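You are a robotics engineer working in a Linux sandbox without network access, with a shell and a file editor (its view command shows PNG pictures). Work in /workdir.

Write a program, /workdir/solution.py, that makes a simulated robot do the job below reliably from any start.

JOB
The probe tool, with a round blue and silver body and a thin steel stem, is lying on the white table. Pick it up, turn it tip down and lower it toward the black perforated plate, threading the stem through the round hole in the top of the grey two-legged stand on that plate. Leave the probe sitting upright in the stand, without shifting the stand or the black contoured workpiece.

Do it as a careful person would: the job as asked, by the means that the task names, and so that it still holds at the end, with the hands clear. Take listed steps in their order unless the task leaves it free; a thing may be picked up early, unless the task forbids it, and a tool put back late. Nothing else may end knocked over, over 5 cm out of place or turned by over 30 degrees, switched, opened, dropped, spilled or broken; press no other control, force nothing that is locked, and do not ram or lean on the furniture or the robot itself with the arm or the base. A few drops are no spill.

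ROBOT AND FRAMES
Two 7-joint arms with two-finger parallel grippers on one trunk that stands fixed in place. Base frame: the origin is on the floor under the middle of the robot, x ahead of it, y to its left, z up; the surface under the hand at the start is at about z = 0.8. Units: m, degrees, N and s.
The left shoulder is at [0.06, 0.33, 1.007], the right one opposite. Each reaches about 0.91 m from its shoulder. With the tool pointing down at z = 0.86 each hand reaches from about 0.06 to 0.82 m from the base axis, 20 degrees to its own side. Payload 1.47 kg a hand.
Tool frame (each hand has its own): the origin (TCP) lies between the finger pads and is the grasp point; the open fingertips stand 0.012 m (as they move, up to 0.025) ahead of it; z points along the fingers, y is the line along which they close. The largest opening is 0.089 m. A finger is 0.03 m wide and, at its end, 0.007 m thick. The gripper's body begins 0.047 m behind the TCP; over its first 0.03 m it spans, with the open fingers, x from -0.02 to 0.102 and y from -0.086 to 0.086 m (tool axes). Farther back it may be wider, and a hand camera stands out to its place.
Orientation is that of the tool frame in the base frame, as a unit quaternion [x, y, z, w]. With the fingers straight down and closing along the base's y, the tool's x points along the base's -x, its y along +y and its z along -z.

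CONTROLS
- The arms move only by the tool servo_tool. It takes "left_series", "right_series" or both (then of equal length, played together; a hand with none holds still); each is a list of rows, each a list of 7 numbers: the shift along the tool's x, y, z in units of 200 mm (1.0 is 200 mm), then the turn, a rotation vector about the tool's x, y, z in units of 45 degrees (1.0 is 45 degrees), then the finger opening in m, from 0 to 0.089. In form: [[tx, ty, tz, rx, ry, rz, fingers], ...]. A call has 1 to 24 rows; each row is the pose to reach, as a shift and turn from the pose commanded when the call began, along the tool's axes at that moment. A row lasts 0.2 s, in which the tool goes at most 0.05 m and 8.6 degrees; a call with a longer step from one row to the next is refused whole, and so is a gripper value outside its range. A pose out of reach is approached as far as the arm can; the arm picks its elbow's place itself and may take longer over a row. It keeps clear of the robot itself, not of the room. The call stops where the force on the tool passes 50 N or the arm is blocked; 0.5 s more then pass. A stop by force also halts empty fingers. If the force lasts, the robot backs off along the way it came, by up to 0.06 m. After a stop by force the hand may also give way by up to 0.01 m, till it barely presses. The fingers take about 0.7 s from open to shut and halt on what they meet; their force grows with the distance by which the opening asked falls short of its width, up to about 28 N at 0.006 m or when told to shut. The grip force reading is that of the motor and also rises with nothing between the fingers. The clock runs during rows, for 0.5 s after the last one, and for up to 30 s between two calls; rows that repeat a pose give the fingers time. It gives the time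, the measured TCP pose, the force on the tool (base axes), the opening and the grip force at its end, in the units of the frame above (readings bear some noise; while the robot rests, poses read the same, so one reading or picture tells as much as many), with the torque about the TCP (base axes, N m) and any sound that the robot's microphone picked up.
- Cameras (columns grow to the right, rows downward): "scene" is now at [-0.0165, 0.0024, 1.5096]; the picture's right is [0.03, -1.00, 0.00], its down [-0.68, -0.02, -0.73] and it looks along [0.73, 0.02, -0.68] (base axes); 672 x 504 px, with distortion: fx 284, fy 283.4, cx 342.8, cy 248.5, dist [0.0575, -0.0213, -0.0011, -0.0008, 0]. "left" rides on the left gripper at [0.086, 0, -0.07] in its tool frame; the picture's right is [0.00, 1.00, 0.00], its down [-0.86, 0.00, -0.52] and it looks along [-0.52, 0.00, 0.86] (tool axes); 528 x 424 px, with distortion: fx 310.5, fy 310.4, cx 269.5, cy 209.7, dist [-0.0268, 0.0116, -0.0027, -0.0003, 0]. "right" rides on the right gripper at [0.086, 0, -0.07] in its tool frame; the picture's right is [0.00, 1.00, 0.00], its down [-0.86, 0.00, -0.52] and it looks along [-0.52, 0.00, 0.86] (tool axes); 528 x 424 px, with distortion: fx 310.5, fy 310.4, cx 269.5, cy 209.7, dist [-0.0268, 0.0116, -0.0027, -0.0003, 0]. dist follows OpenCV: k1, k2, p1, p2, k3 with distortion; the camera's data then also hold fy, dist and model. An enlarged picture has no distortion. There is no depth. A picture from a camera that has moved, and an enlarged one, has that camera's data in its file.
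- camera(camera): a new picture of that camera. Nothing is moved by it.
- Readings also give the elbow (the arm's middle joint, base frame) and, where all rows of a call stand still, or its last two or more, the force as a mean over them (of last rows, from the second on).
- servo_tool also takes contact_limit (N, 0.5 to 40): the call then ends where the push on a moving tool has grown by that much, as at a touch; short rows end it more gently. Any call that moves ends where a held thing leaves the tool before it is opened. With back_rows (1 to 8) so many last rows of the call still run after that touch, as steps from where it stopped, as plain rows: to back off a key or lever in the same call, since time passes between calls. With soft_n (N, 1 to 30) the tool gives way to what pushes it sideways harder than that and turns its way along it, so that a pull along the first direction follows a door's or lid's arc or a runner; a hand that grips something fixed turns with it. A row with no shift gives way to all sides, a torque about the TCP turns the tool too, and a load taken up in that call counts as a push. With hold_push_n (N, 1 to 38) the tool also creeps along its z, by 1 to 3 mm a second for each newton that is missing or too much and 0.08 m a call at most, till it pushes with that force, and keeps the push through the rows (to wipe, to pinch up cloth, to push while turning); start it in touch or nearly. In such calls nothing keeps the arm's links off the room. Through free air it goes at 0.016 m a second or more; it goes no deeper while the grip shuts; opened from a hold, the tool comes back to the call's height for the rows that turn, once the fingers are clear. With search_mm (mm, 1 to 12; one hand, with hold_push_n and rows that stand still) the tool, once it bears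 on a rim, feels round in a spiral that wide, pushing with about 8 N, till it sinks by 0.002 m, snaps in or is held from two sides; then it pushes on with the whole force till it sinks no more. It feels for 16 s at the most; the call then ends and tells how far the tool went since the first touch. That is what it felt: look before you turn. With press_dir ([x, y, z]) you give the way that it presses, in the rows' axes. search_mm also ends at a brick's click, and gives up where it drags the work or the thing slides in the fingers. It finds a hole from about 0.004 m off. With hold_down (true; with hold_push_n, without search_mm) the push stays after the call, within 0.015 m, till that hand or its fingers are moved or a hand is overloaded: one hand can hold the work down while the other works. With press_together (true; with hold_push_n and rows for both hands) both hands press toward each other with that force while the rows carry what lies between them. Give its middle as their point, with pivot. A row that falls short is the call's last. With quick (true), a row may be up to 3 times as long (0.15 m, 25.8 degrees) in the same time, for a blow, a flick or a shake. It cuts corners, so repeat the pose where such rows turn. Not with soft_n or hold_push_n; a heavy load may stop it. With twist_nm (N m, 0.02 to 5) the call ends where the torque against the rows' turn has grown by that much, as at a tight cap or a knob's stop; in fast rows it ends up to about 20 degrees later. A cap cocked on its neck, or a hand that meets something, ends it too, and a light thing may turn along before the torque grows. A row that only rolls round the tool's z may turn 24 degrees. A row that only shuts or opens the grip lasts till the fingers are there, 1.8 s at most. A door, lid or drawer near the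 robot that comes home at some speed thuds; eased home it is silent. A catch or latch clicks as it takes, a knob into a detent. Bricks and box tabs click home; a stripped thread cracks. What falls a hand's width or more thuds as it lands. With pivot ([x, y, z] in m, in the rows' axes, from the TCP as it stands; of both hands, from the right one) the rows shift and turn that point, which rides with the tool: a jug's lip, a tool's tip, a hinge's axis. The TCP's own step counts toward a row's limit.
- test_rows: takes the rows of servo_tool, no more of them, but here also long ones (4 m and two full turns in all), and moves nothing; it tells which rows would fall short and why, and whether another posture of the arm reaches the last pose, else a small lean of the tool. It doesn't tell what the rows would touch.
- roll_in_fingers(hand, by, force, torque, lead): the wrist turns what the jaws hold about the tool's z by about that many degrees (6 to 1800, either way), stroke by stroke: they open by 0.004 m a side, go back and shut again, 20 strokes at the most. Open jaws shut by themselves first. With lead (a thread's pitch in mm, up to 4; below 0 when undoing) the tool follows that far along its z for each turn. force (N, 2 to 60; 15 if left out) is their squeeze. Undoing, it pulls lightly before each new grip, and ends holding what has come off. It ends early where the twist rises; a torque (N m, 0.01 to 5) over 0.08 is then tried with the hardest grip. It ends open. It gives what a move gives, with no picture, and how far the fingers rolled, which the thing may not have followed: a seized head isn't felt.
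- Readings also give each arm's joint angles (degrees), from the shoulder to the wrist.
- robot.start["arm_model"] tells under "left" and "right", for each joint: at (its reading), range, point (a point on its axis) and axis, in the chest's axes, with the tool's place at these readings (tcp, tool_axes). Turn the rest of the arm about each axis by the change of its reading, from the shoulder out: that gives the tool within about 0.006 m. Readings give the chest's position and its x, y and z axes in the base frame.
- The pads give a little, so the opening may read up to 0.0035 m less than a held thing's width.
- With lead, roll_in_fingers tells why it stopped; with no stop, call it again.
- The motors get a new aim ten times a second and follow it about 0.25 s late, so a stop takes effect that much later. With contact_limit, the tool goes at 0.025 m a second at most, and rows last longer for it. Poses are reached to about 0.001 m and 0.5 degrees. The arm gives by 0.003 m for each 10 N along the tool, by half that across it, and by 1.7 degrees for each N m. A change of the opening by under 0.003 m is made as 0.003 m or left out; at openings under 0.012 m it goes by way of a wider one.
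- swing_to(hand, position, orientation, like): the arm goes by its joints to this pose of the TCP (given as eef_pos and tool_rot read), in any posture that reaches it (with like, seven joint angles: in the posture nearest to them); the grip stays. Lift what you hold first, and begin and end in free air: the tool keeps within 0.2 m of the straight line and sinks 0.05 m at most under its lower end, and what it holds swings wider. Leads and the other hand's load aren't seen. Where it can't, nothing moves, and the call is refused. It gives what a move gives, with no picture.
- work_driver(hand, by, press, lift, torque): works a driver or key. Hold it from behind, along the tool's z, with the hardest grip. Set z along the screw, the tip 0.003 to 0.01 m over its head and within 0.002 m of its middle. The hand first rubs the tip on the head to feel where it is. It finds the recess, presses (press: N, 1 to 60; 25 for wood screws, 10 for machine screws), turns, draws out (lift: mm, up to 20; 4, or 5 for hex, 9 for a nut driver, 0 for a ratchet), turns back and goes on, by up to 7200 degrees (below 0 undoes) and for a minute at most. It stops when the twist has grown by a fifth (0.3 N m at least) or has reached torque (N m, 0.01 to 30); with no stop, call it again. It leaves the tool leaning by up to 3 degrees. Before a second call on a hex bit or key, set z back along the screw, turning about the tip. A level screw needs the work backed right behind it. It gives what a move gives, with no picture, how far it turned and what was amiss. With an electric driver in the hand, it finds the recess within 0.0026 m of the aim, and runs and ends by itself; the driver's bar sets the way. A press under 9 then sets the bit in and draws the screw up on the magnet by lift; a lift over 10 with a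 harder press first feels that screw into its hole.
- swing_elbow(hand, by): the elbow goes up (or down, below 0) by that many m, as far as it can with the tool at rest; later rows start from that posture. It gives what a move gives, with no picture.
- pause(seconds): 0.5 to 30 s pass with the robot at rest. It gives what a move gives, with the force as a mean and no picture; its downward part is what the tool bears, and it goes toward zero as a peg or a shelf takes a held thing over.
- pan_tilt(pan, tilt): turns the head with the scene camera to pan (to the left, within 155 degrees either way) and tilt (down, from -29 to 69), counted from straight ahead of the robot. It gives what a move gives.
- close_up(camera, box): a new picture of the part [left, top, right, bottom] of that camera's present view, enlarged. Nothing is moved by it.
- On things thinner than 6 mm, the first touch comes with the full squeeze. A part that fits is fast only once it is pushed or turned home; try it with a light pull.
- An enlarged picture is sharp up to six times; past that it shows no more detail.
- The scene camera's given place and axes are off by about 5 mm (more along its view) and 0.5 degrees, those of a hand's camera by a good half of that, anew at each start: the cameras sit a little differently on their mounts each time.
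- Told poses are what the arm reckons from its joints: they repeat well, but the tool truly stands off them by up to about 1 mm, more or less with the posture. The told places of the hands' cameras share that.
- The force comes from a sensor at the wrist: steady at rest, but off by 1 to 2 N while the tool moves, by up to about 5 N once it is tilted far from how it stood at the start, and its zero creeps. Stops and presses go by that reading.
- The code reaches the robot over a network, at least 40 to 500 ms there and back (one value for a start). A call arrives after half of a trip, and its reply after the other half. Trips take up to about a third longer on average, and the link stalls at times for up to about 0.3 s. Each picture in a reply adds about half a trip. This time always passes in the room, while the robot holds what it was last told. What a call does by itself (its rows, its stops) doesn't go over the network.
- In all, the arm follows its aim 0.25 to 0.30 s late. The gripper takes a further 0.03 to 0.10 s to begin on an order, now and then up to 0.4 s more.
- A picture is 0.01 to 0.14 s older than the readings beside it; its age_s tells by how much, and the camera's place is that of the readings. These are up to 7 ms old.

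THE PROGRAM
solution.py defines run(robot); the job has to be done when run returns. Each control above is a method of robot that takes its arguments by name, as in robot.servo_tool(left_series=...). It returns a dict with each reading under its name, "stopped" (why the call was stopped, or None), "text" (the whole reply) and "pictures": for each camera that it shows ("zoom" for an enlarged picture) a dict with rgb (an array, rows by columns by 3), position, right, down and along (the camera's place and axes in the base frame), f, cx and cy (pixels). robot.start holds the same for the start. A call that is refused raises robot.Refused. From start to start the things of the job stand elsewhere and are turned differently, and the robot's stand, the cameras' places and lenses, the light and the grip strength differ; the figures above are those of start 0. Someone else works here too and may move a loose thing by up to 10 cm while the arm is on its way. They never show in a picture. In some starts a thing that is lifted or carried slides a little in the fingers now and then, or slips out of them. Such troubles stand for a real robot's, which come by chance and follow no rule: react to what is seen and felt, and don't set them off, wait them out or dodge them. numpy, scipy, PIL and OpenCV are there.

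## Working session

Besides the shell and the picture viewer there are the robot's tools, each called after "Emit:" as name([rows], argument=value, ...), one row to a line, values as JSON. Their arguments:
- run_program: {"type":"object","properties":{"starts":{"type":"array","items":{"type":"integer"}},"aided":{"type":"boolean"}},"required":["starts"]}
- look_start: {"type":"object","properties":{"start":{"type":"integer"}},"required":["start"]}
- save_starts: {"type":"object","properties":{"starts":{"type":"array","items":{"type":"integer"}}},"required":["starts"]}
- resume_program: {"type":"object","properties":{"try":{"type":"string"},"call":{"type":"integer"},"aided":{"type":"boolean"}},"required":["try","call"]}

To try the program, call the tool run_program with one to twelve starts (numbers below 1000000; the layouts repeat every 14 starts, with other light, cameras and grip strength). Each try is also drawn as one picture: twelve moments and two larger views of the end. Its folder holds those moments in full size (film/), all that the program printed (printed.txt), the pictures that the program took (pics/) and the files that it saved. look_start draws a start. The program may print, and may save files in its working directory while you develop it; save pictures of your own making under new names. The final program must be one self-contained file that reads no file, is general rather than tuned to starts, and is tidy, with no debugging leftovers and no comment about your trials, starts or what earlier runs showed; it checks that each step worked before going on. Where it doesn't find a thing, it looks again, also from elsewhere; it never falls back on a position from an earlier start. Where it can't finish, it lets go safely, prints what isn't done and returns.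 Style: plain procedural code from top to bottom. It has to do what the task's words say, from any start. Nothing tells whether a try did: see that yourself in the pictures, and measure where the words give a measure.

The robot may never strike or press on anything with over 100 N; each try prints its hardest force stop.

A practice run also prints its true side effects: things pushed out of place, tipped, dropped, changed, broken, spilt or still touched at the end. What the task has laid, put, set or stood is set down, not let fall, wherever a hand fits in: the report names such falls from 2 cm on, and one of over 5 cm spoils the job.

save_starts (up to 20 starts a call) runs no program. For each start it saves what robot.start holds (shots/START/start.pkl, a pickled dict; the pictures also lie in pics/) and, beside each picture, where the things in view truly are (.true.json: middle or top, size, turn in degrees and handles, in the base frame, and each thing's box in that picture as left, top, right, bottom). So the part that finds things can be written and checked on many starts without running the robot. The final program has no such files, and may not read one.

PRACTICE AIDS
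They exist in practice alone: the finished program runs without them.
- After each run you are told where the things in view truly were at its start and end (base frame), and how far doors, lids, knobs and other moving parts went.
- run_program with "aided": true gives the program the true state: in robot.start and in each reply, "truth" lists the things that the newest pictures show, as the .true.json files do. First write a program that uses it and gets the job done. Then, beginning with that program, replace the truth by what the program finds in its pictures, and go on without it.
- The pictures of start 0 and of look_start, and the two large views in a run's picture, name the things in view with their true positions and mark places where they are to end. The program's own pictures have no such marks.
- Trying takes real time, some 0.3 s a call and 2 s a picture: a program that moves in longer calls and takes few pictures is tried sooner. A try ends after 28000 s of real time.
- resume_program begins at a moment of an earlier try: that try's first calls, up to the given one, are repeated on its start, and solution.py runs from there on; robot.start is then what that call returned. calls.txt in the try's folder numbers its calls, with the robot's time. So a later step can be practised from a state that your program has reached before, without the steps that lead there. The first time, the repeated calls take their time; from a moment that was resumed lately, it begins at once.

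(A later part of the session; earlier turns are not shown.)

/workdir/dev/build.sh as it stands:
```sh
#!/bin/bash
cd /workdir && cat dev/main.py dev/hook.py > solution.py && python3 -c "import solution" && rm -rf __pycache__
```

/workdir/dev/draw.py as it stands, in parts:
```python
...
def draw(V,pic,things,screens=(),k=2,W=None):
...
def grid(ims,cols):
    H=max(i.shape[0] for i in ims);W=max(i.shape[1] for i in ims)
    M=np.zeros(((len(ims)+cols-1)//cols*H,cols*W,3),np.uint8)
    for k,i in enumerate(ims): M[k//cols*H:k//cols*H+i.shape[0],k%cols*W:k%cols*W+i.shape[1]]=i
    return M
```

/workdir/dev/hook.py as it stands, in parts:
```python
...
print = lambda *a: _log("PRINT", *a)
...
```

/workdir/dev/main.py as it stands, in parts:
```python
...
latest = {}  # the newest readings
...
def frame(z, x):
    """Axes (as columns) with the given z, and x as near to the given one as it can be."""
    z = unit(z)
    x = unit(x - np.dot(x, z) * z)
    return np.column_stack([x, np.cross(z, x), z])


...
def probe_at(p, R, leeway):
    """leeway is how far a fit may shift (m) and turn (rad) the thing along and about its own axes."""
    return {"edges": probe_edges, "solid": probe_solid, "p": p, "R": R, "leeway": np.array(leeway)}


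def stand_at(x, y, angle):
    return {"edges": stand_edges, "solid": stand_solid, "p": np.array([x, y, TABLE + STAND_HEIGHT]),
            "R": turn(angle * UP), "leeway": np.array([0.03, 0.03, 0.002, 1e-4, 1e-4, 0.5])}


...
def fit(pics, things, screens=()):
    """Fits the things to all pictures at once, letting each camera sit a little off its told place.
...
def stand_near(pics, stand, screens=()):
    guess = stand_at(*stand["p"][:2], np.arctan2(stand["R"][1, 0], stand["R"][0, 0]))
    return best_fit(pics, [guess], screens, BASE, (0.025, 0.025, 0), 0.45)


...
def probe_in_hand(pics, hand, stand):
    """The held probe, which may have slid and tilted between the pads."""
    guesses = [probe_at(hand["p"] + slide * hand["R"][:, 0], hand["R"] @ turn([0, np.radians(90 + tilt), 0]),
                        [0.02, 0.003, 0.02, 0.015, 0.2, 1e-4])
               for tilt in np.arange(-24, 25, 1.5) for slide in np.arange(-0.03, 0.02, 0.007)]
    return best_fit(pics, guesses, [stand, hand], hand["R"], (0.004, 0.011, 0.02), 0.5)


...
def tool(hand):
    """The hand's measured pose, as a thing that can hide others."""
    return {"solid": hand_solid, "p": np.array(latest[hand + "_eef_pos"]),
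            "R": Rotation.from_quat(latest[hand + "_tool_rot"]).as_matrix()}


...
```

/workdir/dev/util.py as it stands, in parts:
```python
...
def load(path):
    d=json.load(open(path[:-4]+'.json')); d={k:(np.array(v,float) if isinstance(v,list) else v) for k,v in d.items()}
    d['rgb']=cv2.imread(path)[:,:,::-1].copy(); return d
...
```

```bash
cd /workdir; cat runs/027_start288/log.txt | sed -n '/sight_stand/,$p' | grep -v "  pic"; cat > solution.py <<'E'
def run(robot):
    s = robot.start
    print(s.get("stopped"), s.get("left_eef_pos"), s.get("left_tool_rot"), s.get("left_contact_force"), s.get("left_moment"), s.get("left_joint angles"), s.get("left_elbow"))
    print([(t["name"], t["centre"]) for t in s.get("truth") or []])
E
```

```text
  42.0 sight_stand [881.1 133.6 983.3] seen 0.94 ax [ -0.  -0. 100.] elbows [1286.1 1149.1]
  45.1 measure rel [-117.8   55.   189.8] ax [-14.7   7.3] held [-5.1  0.7  0.1] [-0.1 -6. ] seen 0.90 0.86 | err [ 0.3 -1.  -0.1] axerr [ 0.2 -0.8]
  49.3   servo left [ 862.9  143.7 1181.9] F [ 0.   0.4 -4.4] M [-3. -4. -3.] w 0.0631 
  53.6 bring_over done
  53.6 measure rel [-18.2   9.  194.5] ax [-9.5  4.6] held [-5.9  0.8  0.3] [-0. -6.] seen 0.90 0.87 | err [ 1.6 -1.3  0.1] axerr [ 0.9 -1.2]
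  57.9   servo left [ 867.8  140.7 1125.4] F [-0.1  0.1 -4.5] M [-3. -4. -1.] w 0.0631 
  61.2   servo left [ 882.4  135.2 1068.1] F [ 0.  -0.2 -4.8] M [-5. -9.  3.] w 0.0631 
  64.5 lower free
  64.5 thread done
  64.5 measure rel [ 0.7  0.6 80.7] ax [-0.2 -0.5] held [-6.4  1.3  0.2] [-0.  -5.7] seen 0.91 0.82 | err [ 1.6 -0.4 -0.3] axerr [ 1.  -0.5]
  68.6   servo left [ 881.9  134.4 1061.9] F [-0.1 -0.2 -4.3] M [-2. -2.  5.] w 0.0631 
  70.5   servo left [ 881.2  134.5 1055.9] F [ 0.  -0.1 -4.8] M [-5. -8.  2.] w 0.0631 
  72.2   servo left [ 881.8  135.5 1050.5] F [-0.3 -0.1 -4.3] M [-3. -3.  5.] w 0.0631 
  73.9   servo left [ 881.9  134.3 1044.2] F [ 0.2  0.6 -3.9] M [ 0. -1. -3.] w 0.0631 
  75.8   servo left [ 881.8  134.6 1037.8] F [-0.1  0.5 -4.5] M [-2. -5. -1.] w 0.0631 
  77.5   servo left [ 881.   134.3 1031.8] F [-0.4  0.2 -4.4] M [-3. -4.  1.] w 0.0631 
  79.2   servo left [ 881.6  134.6 1026.2] F [ 0.2  0.1 -4.5] M [-4. -4. -2.] w 0.0631 
  80.9   servo left [ 882.2  134.8 1020. ] F [ 0.   0.  -4.7] M [-5. -7.  0.] w 0.0631 
  82.6   servo left [ 881.4  134.3 1014.1] F [-0.1  0.1 -4.1] M [0. 1. 1.] w 0.0631 
  84.3   servo left [ 881.6  134.4 1013.9] F [ 0.1 -0.4 -2.1] M [ 1. -7.  5.] w 0.0631 stopped in row 4 (left hand): the force on the tool changed by as much
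  86.1 lower touched
  86.1 measure rel [-0.2  0.1 26.4] ax [0.1 0.3] held [-6.8  1.2  0.2] [-0.2 -6. ] seen 0.94 0.87 | err [ 1.7  0.1 -0.6] axerr [1.2 0.3]
  86.1 seat done
  93.1 let_go done
  99.2 park done
  99.2 probe_in_stand [ 881.3  133.5 1006.8] seen 0.88 ax [  0.1   0.1 100. ] rel [ 0.1  0.2 26.1]
  99.2 attempt done
  99.2 PRINT Done: the probe sits upright in the stand.
 101.4 park done
 107.0 park done
```

Emit:
resume_program(try="026_start288", call=64, aided=true)

```text
start 288: the program ran to its end; ended at 115 s after 0 calls; force stops 0; side effects: probe is still touched; picture: runs/028_start288/film.png
truly, at the start (base frame, m): probe tool middle [0.392, 0.0, 0.832], turned -90.0 degrees; probe stand middle [0.883, 0.134, 0.898], turned 28.0 degrees; black contour workpiece middle [0.87, 0.32, 0.836], turned -89.0 degrees; probe power button middle [0.466, 0.0, 0.865], slid to -0.0 (shut 0.0, open 0.002); probe roller middle [0.305, 0.0, 0.832], turned to -0.0 degrees (shut 0.0, open 360.0)
truly, at the end (base frame, m): probe tool middle [0.886, 0.145, 0.97], turned -115.0 degrees; probe stand middle [0.883, 0.134, 0.898], turned 28.0 degrees; black contour workpiece middle [0.87, 0.32, 0.836], turned -89.0 degrees; probe power button middle [0.855, 0.158, 1.044], slid to -0.0 (shut 0.0, open 0.002); probe roller middle [0.887, 0.145, 0.883], turned to 1.4 degrees (shut 0.0, open 360.0); hexagon clamp bolt middle [0.838, 0.262, 0.827], turned -89.0 degrees; black breadboard middle [0.85, 0.3, 0.808], turned -89.0 degrees; square clamp bolt middle [0.936, 0.364, 0.827], turned -89.0 degrees
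truly, parts that move: probe power button slides from 0 (shut) to 2 (open) mm: -0 at the start, -0 to -0 on the way, -0 at the end; probe roller turns from 0 (shut) to 360 (open) degrees: -0 at the start, -0.2 to 1.4 on the way, 1.4 at the end
stopped in row 4 (left hand): the force on the tool changed by as much as was asked; the commanded pose now lies on the row's line, as far along as the tool got [0.8792, 0.1473, 1.0459] [0.711, -0.164, 0.668, 0.144] [0.7, 0.1, -1.5] [-0.01, -0.06, -0.01] [-5.9, 59.7, 21.1, 66.6, -37.6, -29.9, 12.6] [0.3381, 0.3399, 1.1119]
[('probe tool', [0.886, 0.145, 0.97]), ('probe stand', [0.883, 0.134, 0.898]), ('black contour workpiece', [0.87, 0.32, 0.836]), ('probe power button', [0.855, 0.158, 1.044]), ('probe roller', [0.887, 0.145, 0.883]), ('hexagon clamp bolt', [0.838, 0.262, 0.827]), ('black breadboard', [0.85, 0.3, 0.808]), ('square clamp bolt', [0.936, 0.364, 0.827]), ('stepped steel weight', [1.043, -0.328, 0.849]), ('thick steel weight', [1.044, -0.329, 0.826]), ('flat steel weight', [1.043, -0.328, 0.806])]
```

```bash
cd /workdir; python3 - <<'E'
import cv2,numpy as np
ids=[30,33,38,45,54,58,64,68,73,82,101,120]
ims=[]
for k in ids:
    i=cv2.imread('runs/026_start288/pics/%03d_zoom.png'%k); i=cv2.resize(i,(400,300),interpolation=cv2.INTER_AREA); cv2.putText(i,str(k),(3,14),0,0.5,(0,255,255),1); ims.append(i)
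cv2.imwrite('/tmp/m.png',np.vstack([np.hstack(ims[k:k+4]) for k in range(0,12,4)]))
E
bash dev/build.sh
```

```text
(no output)
```

View /tmp/m.png

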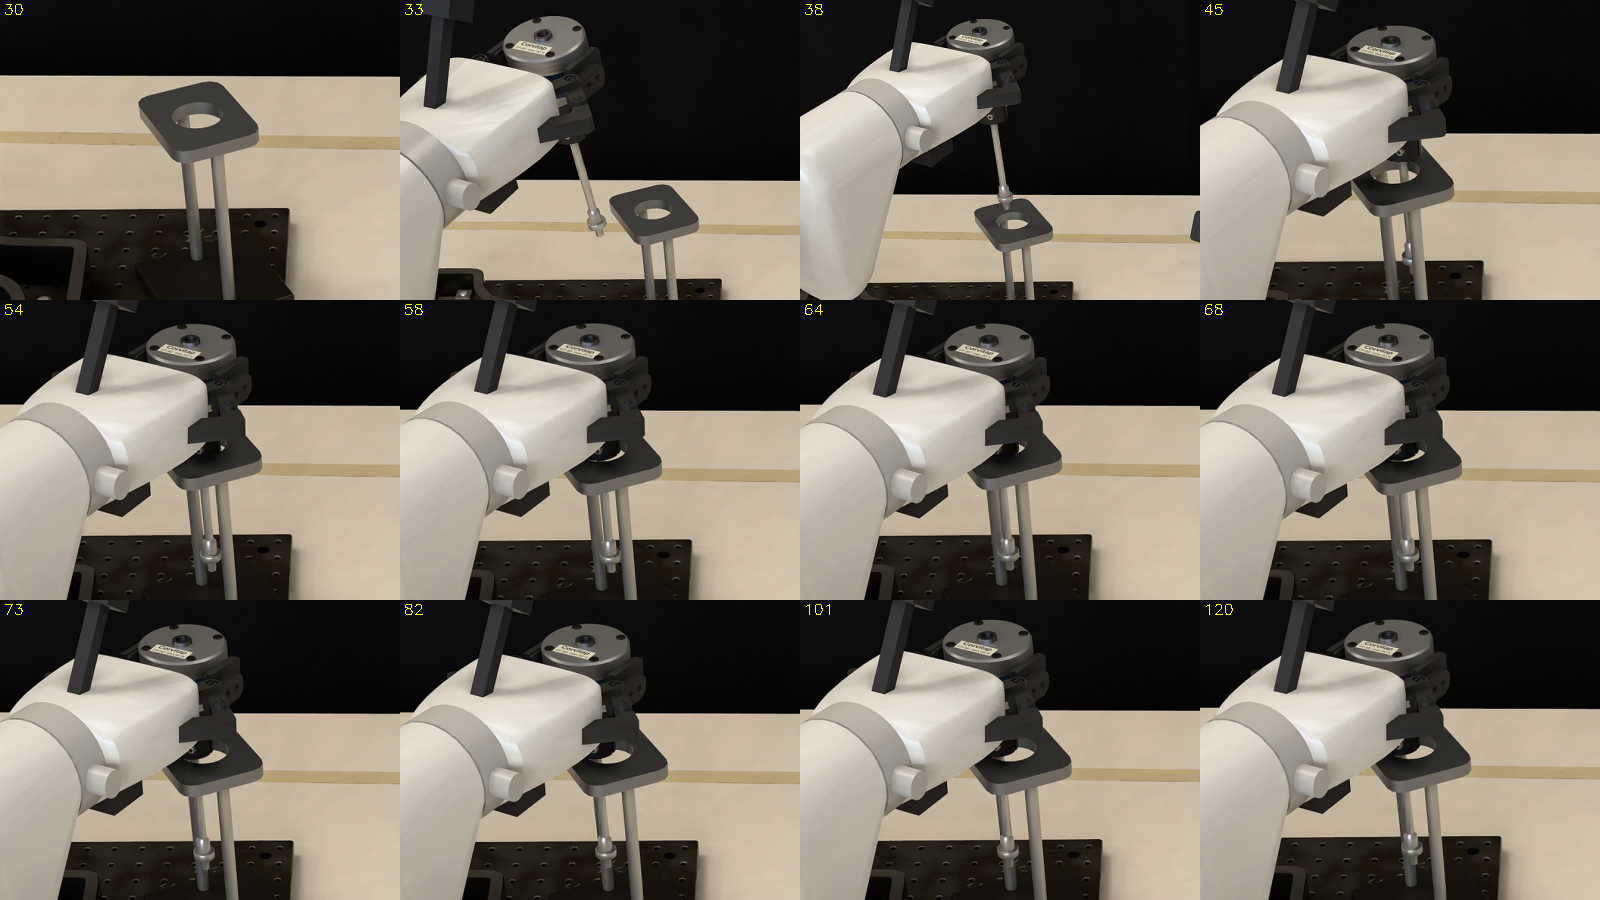

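Emit:
run_program(starts=[288])

```text
start 288: the program ran to its end; ended at 108 s after 58 calls; force stops 0; side effects: none; picture: runs/029_start288/film.png
truly, at the start (base frame, m): probe tool middle [0.392, 0.0, 0.832], turned -90.0 degrees; probe stand middle [0.883, 0.134, 0.898], turned 28.0 degrees; black contour workpiece middle [0.87, 0.32, 0.836], turned -89.0 degrees; probe power button middle [0.466, 0.0, 0.865], slid to -0.0 (shut 0.0, open 0.002); probe roller middle [0.305, 0.0, 0.832], turned to -0.0 degrees (shut 0.0, open 360.0)
truly, at the end (base frame, m): probe tool middle [0.882, 0.134, 0.931], turned -116.0 degrees; probe stand middle [0.883, 0.134, 0.898], turned 28.0 degrees; black contour workpiece middle [0.87, 0.32, 0.836], turned -89.0 degrees
truly, parts that move: probe power button slides from 0 (shut) to 2 (open) mm: -0 at the start, -0 to -0 on the way, -0 at the end; probe roller turns from 0 (shut) to 360 (open) degrees: -0 at the start, -0.3 to -0 on the way, -0.3 at the end
```

```bash
cd /workdir; cat runs/029_start288/log.txt | sed -n '/sight_stand/,$p' | grep  "measure\|sight"; cat > solution.py <<'E'
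import pickle
def run(robot):
    pickle.dump({k: v for k, v in robot.start.items() if k != "pictures"}, open("state.pkl", "wb"))
E
cat runs/026_start288/pics/045_zoom.json
```

```text
  42.0   pic 06_sight_stand_right
  42.0   pic 07_sight_stand_scene
  42.0 sight_stand [881.2 133.8 983.4] seen 0.92 ax [ -0.   0. 100.] elbows [1286.1 1150.2]
  45.3   pic 08_measure_right
  45.3   pic 09_measure_scene
  45.3 measure rel [-125.5   54.5  192.7] ax [-8.8  5. ] held [-1.7  1.9 -8.2] [-0.3  0.3] seen 0.61 0.84
  54.0   pic 10_measure_right
  54.0   pic 11_measure_scene
  54.0 measure rel [-18.3  13.6 192.8] ax [-9.9  3.9] held [-2.5  0.3 -8.8] [-0.   0.4] seen 0.91 0.85
  65.4   pic 12_measure_right
  65.4   pic 13_measure_scene
  65.4 measure rel [-0.8 -0.2 79. ] ax [0.3 0.1] held [-3.5  0.3 -8.7] [-0.3  0.3] seen 0.91 0.83
  87.1   pic 14_measure_right
  87.1   pic 15_measure_scene
  87.1 measure rel [-0.2 -0.  26.3] ax [0.1 0.1] held [-3.8  0.5 -8.5] [-0.3  0.5] seen 0.92 0.84
{"position": [-0.0157, 0.0001, 1.5108], "right": [0.001, -1.0, 0.0], "down": [-0.6711, -0.0007, -0.7413], "along": [0.7413, 0.0007, -0.6711], "f": 2245.1, "cx": 619.3, "cy": 744.1, "age_s": 0.029}
```

Emit:
resume_program(try="026_start288", call=34, aided=true)

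```text
start 288: the program ran to its end; ended at 67 s after 0 calls; force stops 0; side effects: probe is still touched; picture: runs/030_start288/film.png
truly, at the start (base frame, m): probe tool middle [0.392, 0.0, 0.832], turned -90.0 degrees; probe stand middle [0.883, 0.134, 0.898], turned 28.0 degrees; black contour workpiece middle [0.87, 0.32, 0.836], turned -89.0 degrees; probe power button middle [0.466, 0.0, 0.865], slid to -0.0 (shut 0.0, open 0.002); probe roller middle [0.305, 0.0, 0.832], turned to -0.0 degrees (shut 0.0, open 360.0)
truly, at the end (base frame, m): probe tool middle [0.889, 0.128, 0.982], turned -116.0 degrees; probe stand middle [0.883, 0.134, 0.898], turned 28.0 degrees; black contour workpiece middle [0.87, 0.32, 0.836], turned -89.0 degrees; probe power button middle [0.86, 0.143, 1.057], slid to -0.0 (shut 0.0, open 0.002); probe roller middle [0.89, 0.127, 0.895], turned to 1.4 degrees (shut 0.0, open 360.0); hexagon clamp bolt middle [0.838, 0.262, 0.827], turned -89.0 degrees; black breadboard middle [0.85, 0.3, 0.808], turned -89.0 degrees; square clamp bolt middle [0.936, 0.364, 0.827], turned -89.0 degrees
truly, parts that move: probe power button slides from 0 (shut) to 2 (open) mm: -0 at the start, -0 to -0 on the way, -0 at the end; probe roller turns from 0 (shut) to 360 (open) degrees: -0 at the start, -0.2 to 1.4 on the way, 1.4 at the end
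```

Emit:
resume_program(try="026_start288", call=41, aided=true)

```text
start 288: the program ran to its end; ended at 80 s after 0 calls; force stops 0; side effects: probe is still touched; picture: runs/031_start288/film.png
truly, at the start (base frame, m): probe tool middle [0.392, 0.0, 0.832], turned -90.0 degrees; probe stand middle [0.883, 0.134, 0.898], turned 28.0 degrees; black contour workpiece middle [0.87, 0.32, 0.836], turned -89.0 degrees; probe power button middle [0.466, 0.0, 0.865], slid to -0.0 (shut 0.0, open 0.002); probe roller middle [0.305, 0.0, 0.832], turned to -0.0 degrees (shut 0.0, open 360.0)
truly, at the end (base frame, m): probe tool middle [0.884, 0.136, 0.963], turned -115.0 degrees; probe stand middle [0.883, 0.134, 0.898], turned 28.0 degrees; black contour workpiece middle [0.87, 0.32, 0.836], turned -89.0 degrees; probe power button middle [0.855, 0.15, 1.038], slid to -0.0 (shut 0.0, open 0.002); probe roller middle [0.884, 0.136, 0.877], turned to 1.4 degrees (shut 0.0, open 360.0); black breadboard middle [0.85, 0.3, 0.808], turned -89.0 degrees; stepped steel weight middle [1.043, -0.328, 0.849], turned 60.0 degrees; thick steel weight middle [1.044, -0.329, 0.826], turned -20.0 degrees; flat steel weight middle [1.043, -0.328, 0.806], turned -90.0 degrees
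truly, parts that move: probe power button slides from 0 (shut) to 2 (open) mm: -0 at the start, -0 to -0 on the way, -0 at the end; probe roller turns from 0 (shut) to 360 (open) degrees: -0 at the start, -0 to 1.4 on the way, 1.4 at the end
```

Emit:
resume_program(try="026_start288", call=49, aided=true)

```text
start 288: the program ran to its end; ended at 92 s after 0 calls; force stops 0; side effects: probe is still touched; picture: runs/032_start288/film.png
truly, at the start (base frame, m): probe tool middle [0.392, 0.0, 0.832], turned -90.0 degrees; probe stand middle [0.883, 0.134, 0.898], turned 28.0 degrees; black contour workpiece middle [0.87, 0.32, 0.836], turned -89.0 degrees; probe power button middle [0.466, 0.0, 0.865], slid to -0.0 (shut 0.0, open 0.002); probe roller middle [0.305, 0.0, 0.832], turned to -0.0 degrees (shut 0.0, open 360.0)
truly, at the end (base frame, m): probe tool middle [0.884, 0.137, 0.964], turned -116.0 degrees; probe stand middle [0.883, 0.134, 0.898], turned 28.0 degrees; black contour workpiece middle [0.87, 0.32, 0.836], turned -89.0 degrees; probe power button middle [0.854, 0.151, 1.038], slid to -0.0 (shut 0.0, open 0.002); probe roller middle [0.885, 0.137, 0.877], turned to 1.4 degrees (shut 0.0, open 360.0); black breadboard middle [0.85, 0.3, 0.808], turned -89.0 degrees; stepped steel weight middle [1.043, -0.328, 0.849], turned 60.0 degrees; thick steel weight middle [1.044, -0.329, 0.826], turned -20.0 degrees; flat steel weight middle [1.043, -0.328, 0.806], turned -90.0 degrees
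truly, parts that move: probe power button slides from 0 (shut) to 2 (open) mm: -0 at the start, -0 to -0 on the way, -0 at the end; probe roller turns from 0 (shut) to 360 (open) degrees: -0 at the start, -0 to 1.4 on the way, 1.4 at the end
```

Emit:
resume_program(try="026_start288", call=56, aided=true)

```text
start 288: the program ran to its end; ended at 103 s after 0 calls; force stops 0; side effects: probe is still touched; picture: runs/033_start288/film.png
truly, at the start (base frame, m): probe tool middle [0.392, 0.0, 0.832], turned -90.0 degrees; probe stand middle [0.883, 0.134, 0.898], turned 28.0 degrees; black contour workpiece middle [0.87, 0.32, 0.836], turned -89.0 degrees; probe power button middle [0.466, 0.0, 0.865], slid to -0.0 (shut 0.0, open 0.002); probe roller middle [0.305, 0.0, 0.832], turned to -0.0 degrees (shut 0.0, open 360.0)
truly, at the end (base frame, m): probe tool middle [0.885, 0.143, 0.97], turned -115.0 degrees; probe stand middle [0.883, 0.134, 0.898], turned 28.0 degrees; black contour workpiece middle [0.87, 0.32, 0.836], turned -89.0 degrees; probe power button middle [0.855, 0.157, 1.044], slid to -0.0 (shut 0.0, open 0.002); probe roller middle [0.885, 0.143, 0.883], turned to 1.4 degrees (shut 0.0, open 360.0); black breadboard middle [0.85, 0.3, 0.808], turned -89.0 degrees; stepped steel weight middle [1.043, -0.328, 0.849], turned 60.0 degrees; thick steel weight middle [1.044, -0.329, 0.826], turned -20.0 degrees; flat steel weight middle [1.043, -0.328, 0.806], turned -90.0 degrees
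truly, parts that move: probe power button slides from 0 (shut) to 2 (open) mm: -0 at the start, -0 to -0 on the way, -0 at the end; probe roller turns from 0 (shut) to 360 (open) degrees: -0 at the start, -0 to 1.4 on the way, 1.4 at the end
```

```bash
cd /workdir; cp dev/main.py solution.py; cat dev/draw.py; ls runs | tail -6
```

```text
import sys; sys.path.insert(0,'dev')
import cv2,numpy as np
def draw(V,pic,things,screens=(),k=2,W=None):
    im=cv2.resize((255*(pic['rgb'][:,:,::-1]/255.)**0.7).astype(np.uint8),None,fx=k,fy=k,interpolation=cv2.INTER_CUBIC)
    g=V.slopes(pic,1.0)
    for i,t in enumerate(things):
        P,T=V.visible_edges(pic,t,things[:i]+things[i+1:]+list(screens),0.002)
        if not len(P): continue
        px,n,way,clear=V.match(pic,g,P,T,2.0)
        for q,w,c in zip(px,way,clear):
            col=(0,255,0) if c>0.25 and abs(w)<1 else (0,0,255)
            cv2.circle(im,(int(((q[0]+.5)*k-.5)*16),int(((q[1]+.5)*k-.5)*16)),16,col,-1,cv2.LINE_AA,4)
    return im
def boxes(V,im,pic,hand,k=2):
    import itertools
    for lo,hi in V.HAND_BOXES:
        for sg in (1,-1):
            C=np.array(list(itertools.product(*zip(lo,hi))))*[1,sg,1]
            q=(V.project(pic,C@hand['R'].T+hand['p'])+.5)*k-.5
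            for i in range(8):
                for j in range(i):
                    if bin(i^j).count('1')==1: cv2.line(im,tuple(q[i].astype(int)),tuple(q[j].astype(int)),(255,255,0),1,cv2.LINE_AA)
    return im
def grid(ims,cols):
    H=max(i.shape[0] for i in ims);W=max(i.shape[1] for i in ims)
    M=np.zeros(((len(ims)+cols-1)//cols*H,cols*W,3),np.uint8)
    for k,i in enumerate(ims): M[k//cols*H:k//cols*H+i.shape[0],k%cols*W:k%cols*W+i.shape[1]]=i
    return M
028_start288
029_start288
030_start288
031_start288
032_start288
033_start288
```

```bash
cd /workdir; export OMP_NUM_THREADS=1 OPENBLAS_NUM_THREADS=1; cat > dev/rep288.py <<'E'
import sys,json,pickle,cv2,numpy as np,importlib
sys.path.insert(0,'dev')
V=importlib.import_module(sys.argv[1] if len(sys.argv)>1 else 'main')
from draw import *
np.set_printoptions(precision=1,suppress=True,linewidth=200)
def pic(k):
    d=json.load(open('runs/026_start288/pics/%03d_zoom.json'%k))
    d={a:(np.array(b) if isinstance(b,list) else b) for a,b in d.items()}
    d['rgb']=cv2.imread('runs/026_start288/pics/%03d_zoom.png'%k)[:,:,::-1].copy()
    return d
D=pickle.load(open('runs/029_start288/data.pkl','rb'))
for t,p,S in D[6:10]: print(t,p['position'],p['rgb'].shape,p['f'])
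stand=V.stand_at(0.883,0.134,np.radians(28))
finds=[V.stand_near([pic(k)],stand) for k in (29,30)]
views=[dict(f["views"][0],position=f["views"][0]["position"]+finds[0]["p"]-f["p"]) for f in finds]
stand=V.fit(views,finds[:1])[0]
print('sight',stand['p']*1000,stand['seen'],[v['position']*1000 for v in stand['views']])
keys=("position","right","down","along")
ims=[]
for a,b,S in [(32,33,D[8][2]),(37,38,D[10][2])]+[(a,a+1,pickle.load(open('runs/%s_start288/state.pkl'%r,'rb'))) for a,r in ((44,'030'),(53,'031'),(63,'032'),(72,'033'))]:
    V.latest.update(S)
    hand=V.tool('left')
    pics=[dict(pic(k),**{key:v[key] for key in keys}) for k,v in zip((a,b),stand['views'])]
    probe=V.probe_at(hand['p']+hand['R']@np.array([-0.002,0,0]),V.frame(hand['R'][:,0],hand['R'][:,1]),[])
    stand=V.stand_near(pics,stand,[hand,probe])
    print(a,'stand',stand['p']*1000,'%.2f'%stand['seen'],np.degrees(np.arctan2(stand['R'][1,0],stand['R'][0,0])),[v['position']*1000 for v in stand['views']])
    probe=V.probe_in_hand(stand['views'],hand,stand)
    stand,probe=V.fit(stand['views'],[stand,probe],[hand])
    print('   joint',stand['p']*1000,'%.2f %.2f'%(stand['seen'],probe['seen']),'rel',(probe['p']-stand['p'])*1000,'held',(probe['p']-hand['p'])@hand['R']*1000,[v['position']*1000 for v in stand['views']])
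    ims+= [draw(V,v,[stand,probe],[hand],k=1) for v in stand['views']]
cv2.imwrite('/tmp/m.png',grid(ims[:8],4))
E
python3 dev/rep288.py
```

```text
06_sight_stand_right [ 0.8 -0.2  1.1] (425, 528, 3) 660.2
07_sight_stand_scene [-0.   0.   1.5] (506, 672, 3) 2332.8
08_measure_right [ 0.8 -0.2  1.1] (425, 528, 3) 370.2
09_measure_scene [-0.   0.   1.5] (506, 672, 3) 1738.6
sight [881.1 133.7 983.5] 0.9205508474576272 [array([ 776.9, -162.7, 1120.5]), array([ -23.2,    0.2, 1515. ])]
32 stand [882.1 134.1 981.6] 0.58 28.093435592202724 [array([ 778.1, -162.8, 1118.9]), array([ -24.5,    0.3, 1515. ])]
   joint [881.6 134.9 981.9] 0.58 0.80 rel [-114.3   49.5  197. ] held [2.2 3.  5.9] [array([ 778.3, -163.3, 1120.1]), array([ -24.3,    1.4, 1513.6])]
37 stand [884.5 125.1 981.5] 0.59 27.458214180259247 [array([ 776.4, -161.1, 1119. ]), array([ -22.5,   -0.8, 1513.2])]
   joint [885.6 128.3 979.6] 0.58 0.55 rel [-26.   16.  194.9] held [-2.2  4.8 -9.9] [array([ 775. , -161.6, 1120. ]), array([ -21.4,   -1.1, 1514. ])]
44 stand [879.9 136.  980.8] 0.69 27.65855017604186 [array([ 775. , -160.6, 1119.1]), array([ -21.4,   -2.1, 1514.1])]
   joint [880.6 135.8 980.3] 0.71 0.62 rel [ 6.2 -7.1 77.5] held [0.2 1.7 3.6] [array([ 775.3, -161.4, 1119.3]), array([ -22. ,   -1.9, 1514.4])]
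53 stand [880.9 135.8 980.8] 0.77 27.60017132620571 [array([ 775.1, -160.4, 1118.5]), array([ -21.8,   -2.9, 1514.5])]
   joint [880.9 135.9 980.5] 0.80 0.58 rel [ 0.4 -1.1 59. ] held [0.2 2.8 3.9] [array([ 774.9, -160.9, 1118.7]), array([ -21.7,   -2.8, 1514.5])]
63 stand [881.1 135.5 980.7] 0.75 27.609684486392236 [array([ 774.9, -160.4, 1118. ]), array([ -21.7,   -3.3, 1514.6])]
   joint [881.1 135.6 980.5] 0.78 0.55 rel [-0.2 -0.  59.1] held [0.1 2.3 4.4] [array([ 774.8, -160.6, 1117.9]), array([ -21.7,   -3.2, 1514.8])]
72 stand [881.2 136.2 980.6] 0.73 27.697807577565538 [array([ 774.6, -160.2, 1117.7]), array([ -21.5,   -3.5, 1514.5])]
   joint [881.4 136.8 980.5] 0.74 0.47 rel [-0.1  1.5 65.7] held [0.8 6.  4.9] [array([ 774.7, -160.2, 1117.5]), array([ -21.1,   -2.5, 1514.7])]
```

View /tmp/m.png

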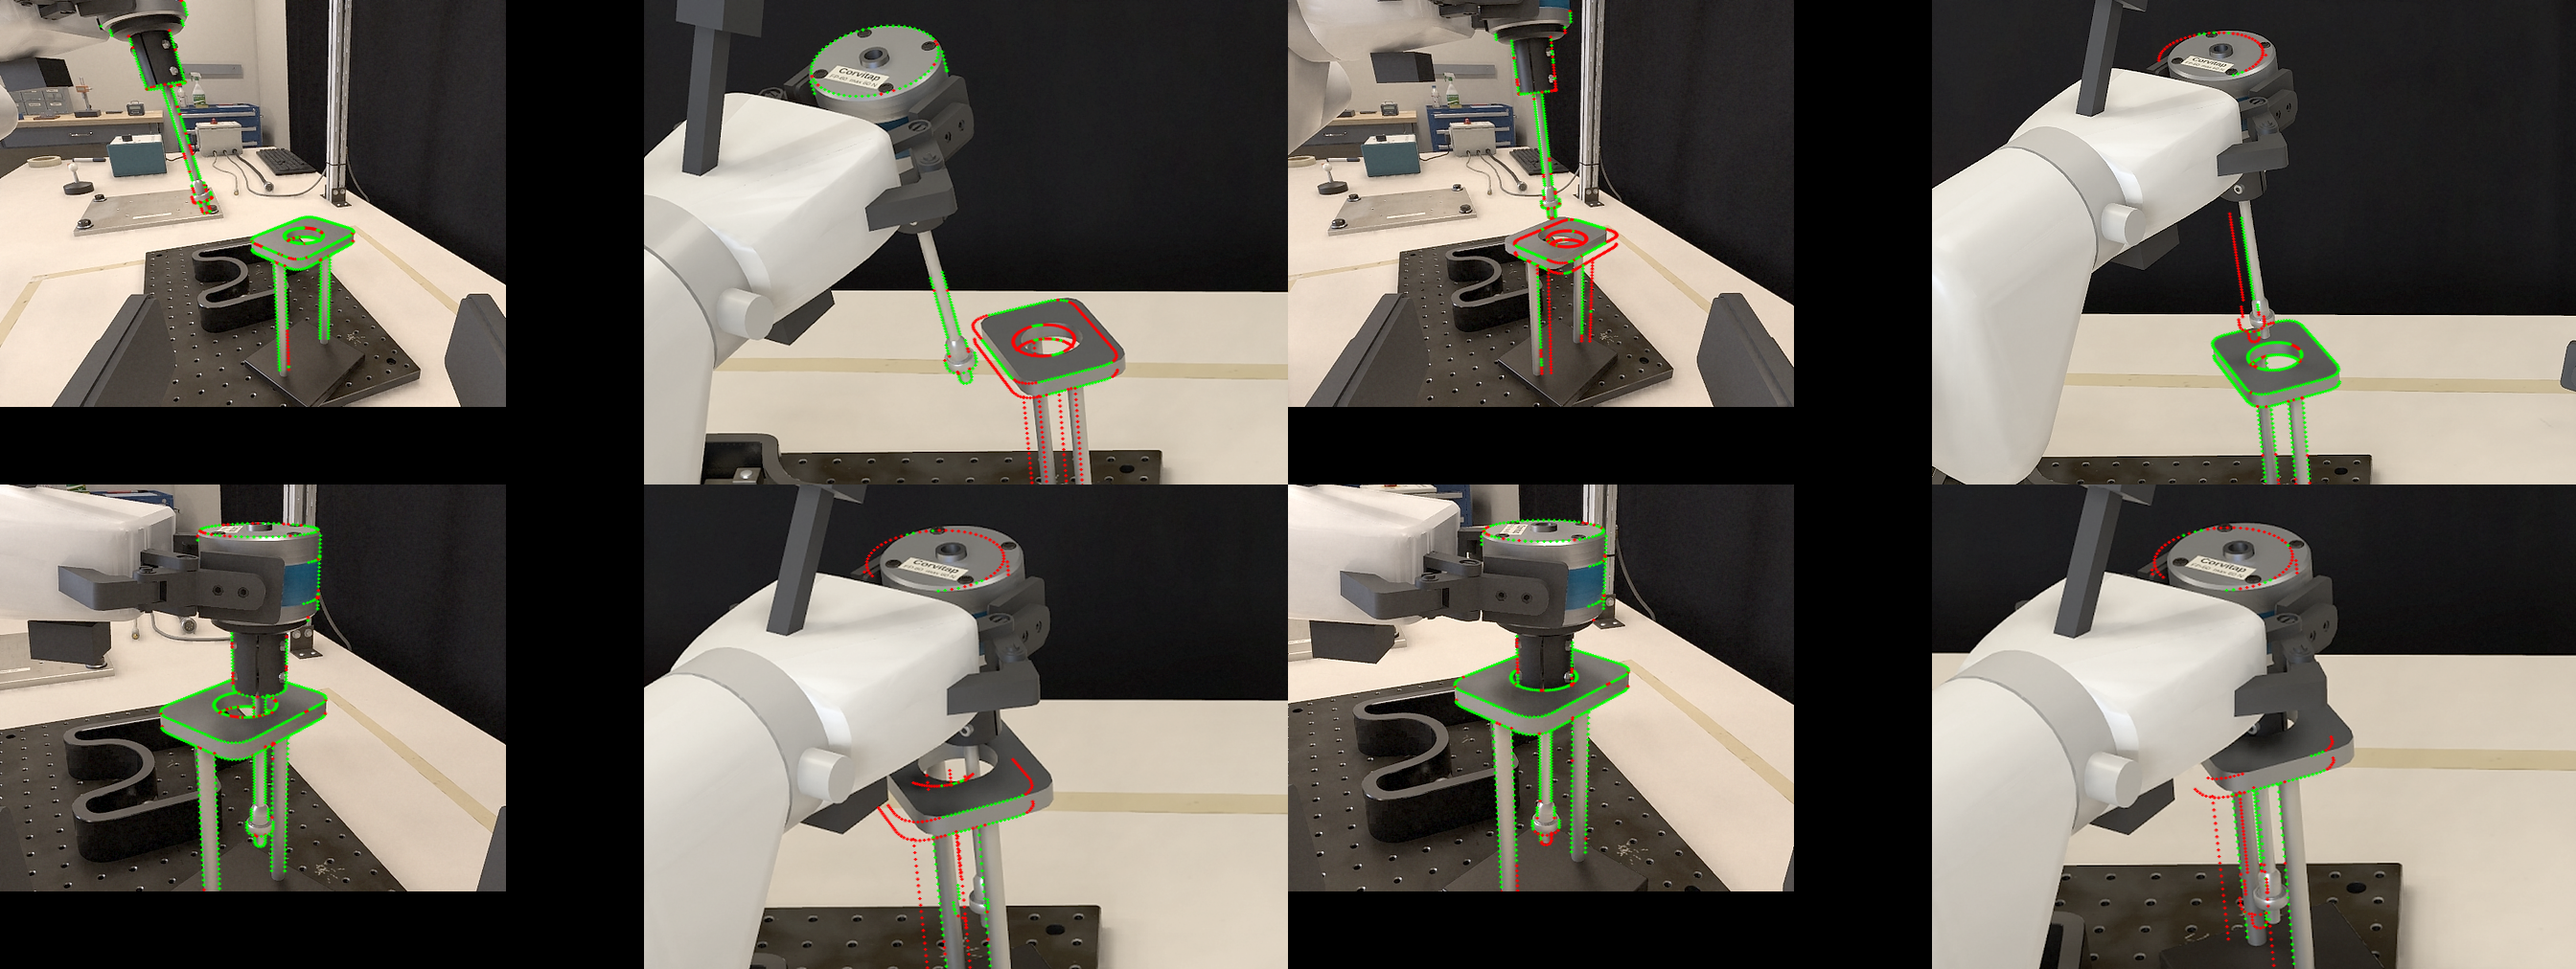

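```bash
cd /workdir; for k in 025_scene 026_zoom 029_zoom 030_zoom 032_zoom 033_zoom 037_zoom 038_zoom 045_zoom 054_zoom 120_zoom; do echo -n "$k "; cut -c1-230 runs/026_start288/pics/$k.json; echo; done; python3 - <<'E'
import pickle,numpy as np
np.set_printoptions(precision=4,suppress=True,linewidth=200)
for r in ('027','029'):
    D=pickle.load(open('runs/%s_start288/data.pkl'%r,'rb'))
    for t,p,S in D[5:]:
        if 'scene' in t: print(r,t,p['position'],p['along'],p['f'],p['cx'],p['cy'],p['rgb'].shape,p.get('age_s'))
E
```

```text
025_scene {"position": [-0.0158, 0.0002, 1.5108], "right": [0.001, -1.0, 0.0], "down": [-0.6711, -0.0007, -0.7414], "along": [0.7414, 0.0007, -0.6711], "f": 266.0, "cx": 342.8, "cy": 248.5, "fy": 265.4, "dist": [0.0575, -0.0213, -0.0011, -0

026_zoom {"position": [-0.0158, 0.0002, 1.5108], "right": [0.001, -1.0, 0.0], "down": [-0.6711, -0.0007, -0.7414], "along": [0.7414, 0.0007, -0.6711], "f": 877.6, "cx": 336.5, "cy": 345.3, "age_s": 0.053}

029_zoom {"position": [0.7771, -0.1632, 1.1239], "right": [0.9356, -0.3529, -0.0002], "down": [-0.1447, -0.3832, -0.9123], "along": [0.3219, 0.8536, -0.4095], "f": 662.8, "cx": 263.8, "cy": 158.1, "age_s": 0.03}

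030_zoom {"position": [-0.0158, 0.0002, 1.5108], "right": [0.001, -1.0, 0.0], "down": [-0.6711, -0.0007, -0.7414], "along": [0.7414, 0.0007, -0.6711], "f": 2327.9, "cx": 634.4, "cy": 666.9, "age_s": 0.04}

032_zoom {"position": [0.7772, -0.1637, 1.1241], "right": [0.9355, -0.3532, -0.0001], "down": [-0.1448, -0.3833, -0.9122], "along": [0.3222, 0.8534, -0.4097], "f": 368.5, "cx": 325.2, "cy": 251.3, "age_s": 0.043}

033_zoom {"position": [-0.0158, 0.0002, 1.5108], "right": [0.001, -1.0, 0.0], "down": [-0.6711, -0.0007, -0.7414], "along": [0.7414, 0.0007, -0.6711], "f": 1734.1, "cx": 650.8, "cy": 705.3, "age_s": 0.05}

037_zoom {"position": [0.7771, -0.1633, 1.124], "right": [0.9357, -0.3528, -0.0002], "down": [-0.1447, -0.3834, -0.9122], "along": [0.3218, 0.8536, -0.4097], "f": 366.7, "cx": 288.5, "cy": 250.8, "age_s": 0.032}

038_zoom {"position": [-0.0157, 0.0001, 1.5108], "right": [0.001, -1.0, 0.0], "down": [-0.6711, -0.0007, -0.7413], "along": [0.7413, 0.0007, -0.6711], "f": 1526.7, "cx": 556.3, "cy": 681.8, "age_s": 0.032}

045_zoom {"position": [-0.0157, 0.0001, 1.5108], "right": [0.001, -1.0, 0.0], "down": [-0.6711, -0.0007, -0.7413], "along": [0.7413, 0.0007, -0.6711], "f": 2245.1, "cx": 619.3, "cy": 744.1, "age_s": 0.029}

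054_zoom {"position": [-0.0158, 0.0001, 1.5108], "right": [0.001, -1.0, 0.0], "down": [-0.6711, -0.0007, -0.7414], "along": [0.7414, 0.0007, -0.6711], "f": 2275.1, "cx": 635.9, "cy": 703.9, "age_s": 0.035}

120_zoom {"position": [-0.0158, 0.0001, 1.5108], "right": [0.001, -1.0, 0.0], "down": [-0.6711, -0.0007, -0.7414], "along": [0.7414, 0.0007, -0.6711], "f": 2249.2, "cx": 649.3, "cy": 703.3, "age_s": 0.047}

027 05_find_stand_scene [-0.0157  0.0002  1.511 ] [ 0.7433  0.0007 -0.669 ] 877.6 336.5 342.1 (506, 672, 3) 0.023
027 07_sight_stand_scene [-0.0157  0.0002  1.511 ] [ 0.7433  0.0007 -0.669 ] 2324.6 634.0 657.5 (506, 672, 3) 0.052
027 09_measure_scene [-0.0156  0.0002  1.511 ] [ 0.7433  0.0007 -0.669 ] 1751.9 657.5 703.6 (506, 672, 3) 0.022
027 11_measure_scene [-0.0156  0.0001  1.511 ] [ 0.7432  0.0007 -0.669 ] 1526.7 556.3 679.0 (506, 672, 3) 0.023
027 13_measure_scene [-0.0156  0.0001  1.511 ] [ 0.7432  0.0007 -0.669 ] 2216.2 632.2 733.3 (506, 672, 3) 0.029
027 15_measure_scene [-0.0157  0.0001  1.511 ] [ 0.7433  0.0007 -0.669 ] 2362.7 634.5 651.3 (506, 672, 3) 0.039
027 17_check_result_scene [-0.0158  0.0001  1.511 ] [ 0.7433  0.0007 -0.6689] 1976.0 588.9 626.3 (506, 672, 3) 0.043
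029 05_find_stand_scene [-0.0157  0.0002  1.5109] [ 0.742   0.0007 -0.6704] 877.6 336.5 345.3 (506, 672, 3) 0.053
029 07_sight_stand_scene [-0.0157  0.0002  1.5109] [ 0.742   0.0007 -0.6704] 2332.8 635.0 663.6 (506, 672, 3) 0.029
029 09_measure_scene [-0.0157  0.0002  1.5109] [ 0.742   0.0007 -0.6704] 1738.6 655.1 703.3 (506, 672, 3) 0.048
029 11_measure_scene [-0.0157  0.0001  1.5109] [ 0.742   0.0007 -0.6704] 1526.7 561.8 679.0 (506, 672, 3) 0.046
029 13_measure_scene [-0.0157  0.0001  1.5109] [ 0.742   0.0007 -0.6704] 2216.2 628.1 733.3 (506, 672, 3) 0.035
029 15_measure_scene [-0.0158  0.0001  1.5109] [ 0.742   0.0007 -0.6704] 2362.7 634.5 659.8 (506, 672, 3) 0.025
029 17_check_result_scene [-0.0159  0.0001  1.5109] [ 0.742   0.0007 -0.6704] 1955.0 589.8 629.4 (506, 672, 3) 0.038
```

```bash
cd /workdir; export OMP_NUM_THREADS=1 OPENBLAS_NUM_THREADS=1; cp dev/main.py dev/main_v3.py; python3 - <<'E'
import glob,pickle,collections,os
c=collections.Counter()
for f in sorted(glob.glob('runs/*/data.pkl')):
    D=pickle.load(open(f,'rb'))
    tags=[t for t,_,_ in D]
    if any('sight_stand' in t for t in tags) and any('measure' in t for t in tags):
        c[f.split('/')[1][:3],bool(D[-1][2].get('truth'))]+=1
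print(sorted(c.items()))
D=pickle.load(open('runs/027_start288/data.pkl','rb'))
print([t for t,_,_ in D]); print(D[8][2]['truth'][:1])
E
du -sh runs; df -h /workdir | tail -1
```

```text
[(('012', True), 8), (('013', True), 12), (('014', True), 4), (('016', True), 7), (('017', False), 12), (('018', False), 12), (('019', True), 12), (('021', True), 12), (('022', True), 5), (('023', False), 12), (('025', True), 6), (('027', True), 1), (('029', False), 1)]
['00_find_stand_scene', '01_find_probe_scene', '02_find_probe_scene', '03_probe_under_left', '04_probe_under_left', '05_find_stand_scene', '06_sight_stand_right', '07_sight_stand_scene', '08_measure_right', '09_measure_scene', '10_measure_right', '11_measure_scene', '12_measure_right', '13_measure_scene', '14_measure_right', '15_measure_scene', '16_check_result_right', '17_check_result_scene']
[{'name': 'probe tool', 'centre': [0.776, 0.184, 1.096], 'size': [0.063, 0.064, 0.203], 'yaw': -115.0, 'tilt': 9, 'foot_top_z': [0.99, 1.201]}]
4.1G	runs
/dev/vda        252G  5.5G   76G   7% /
```

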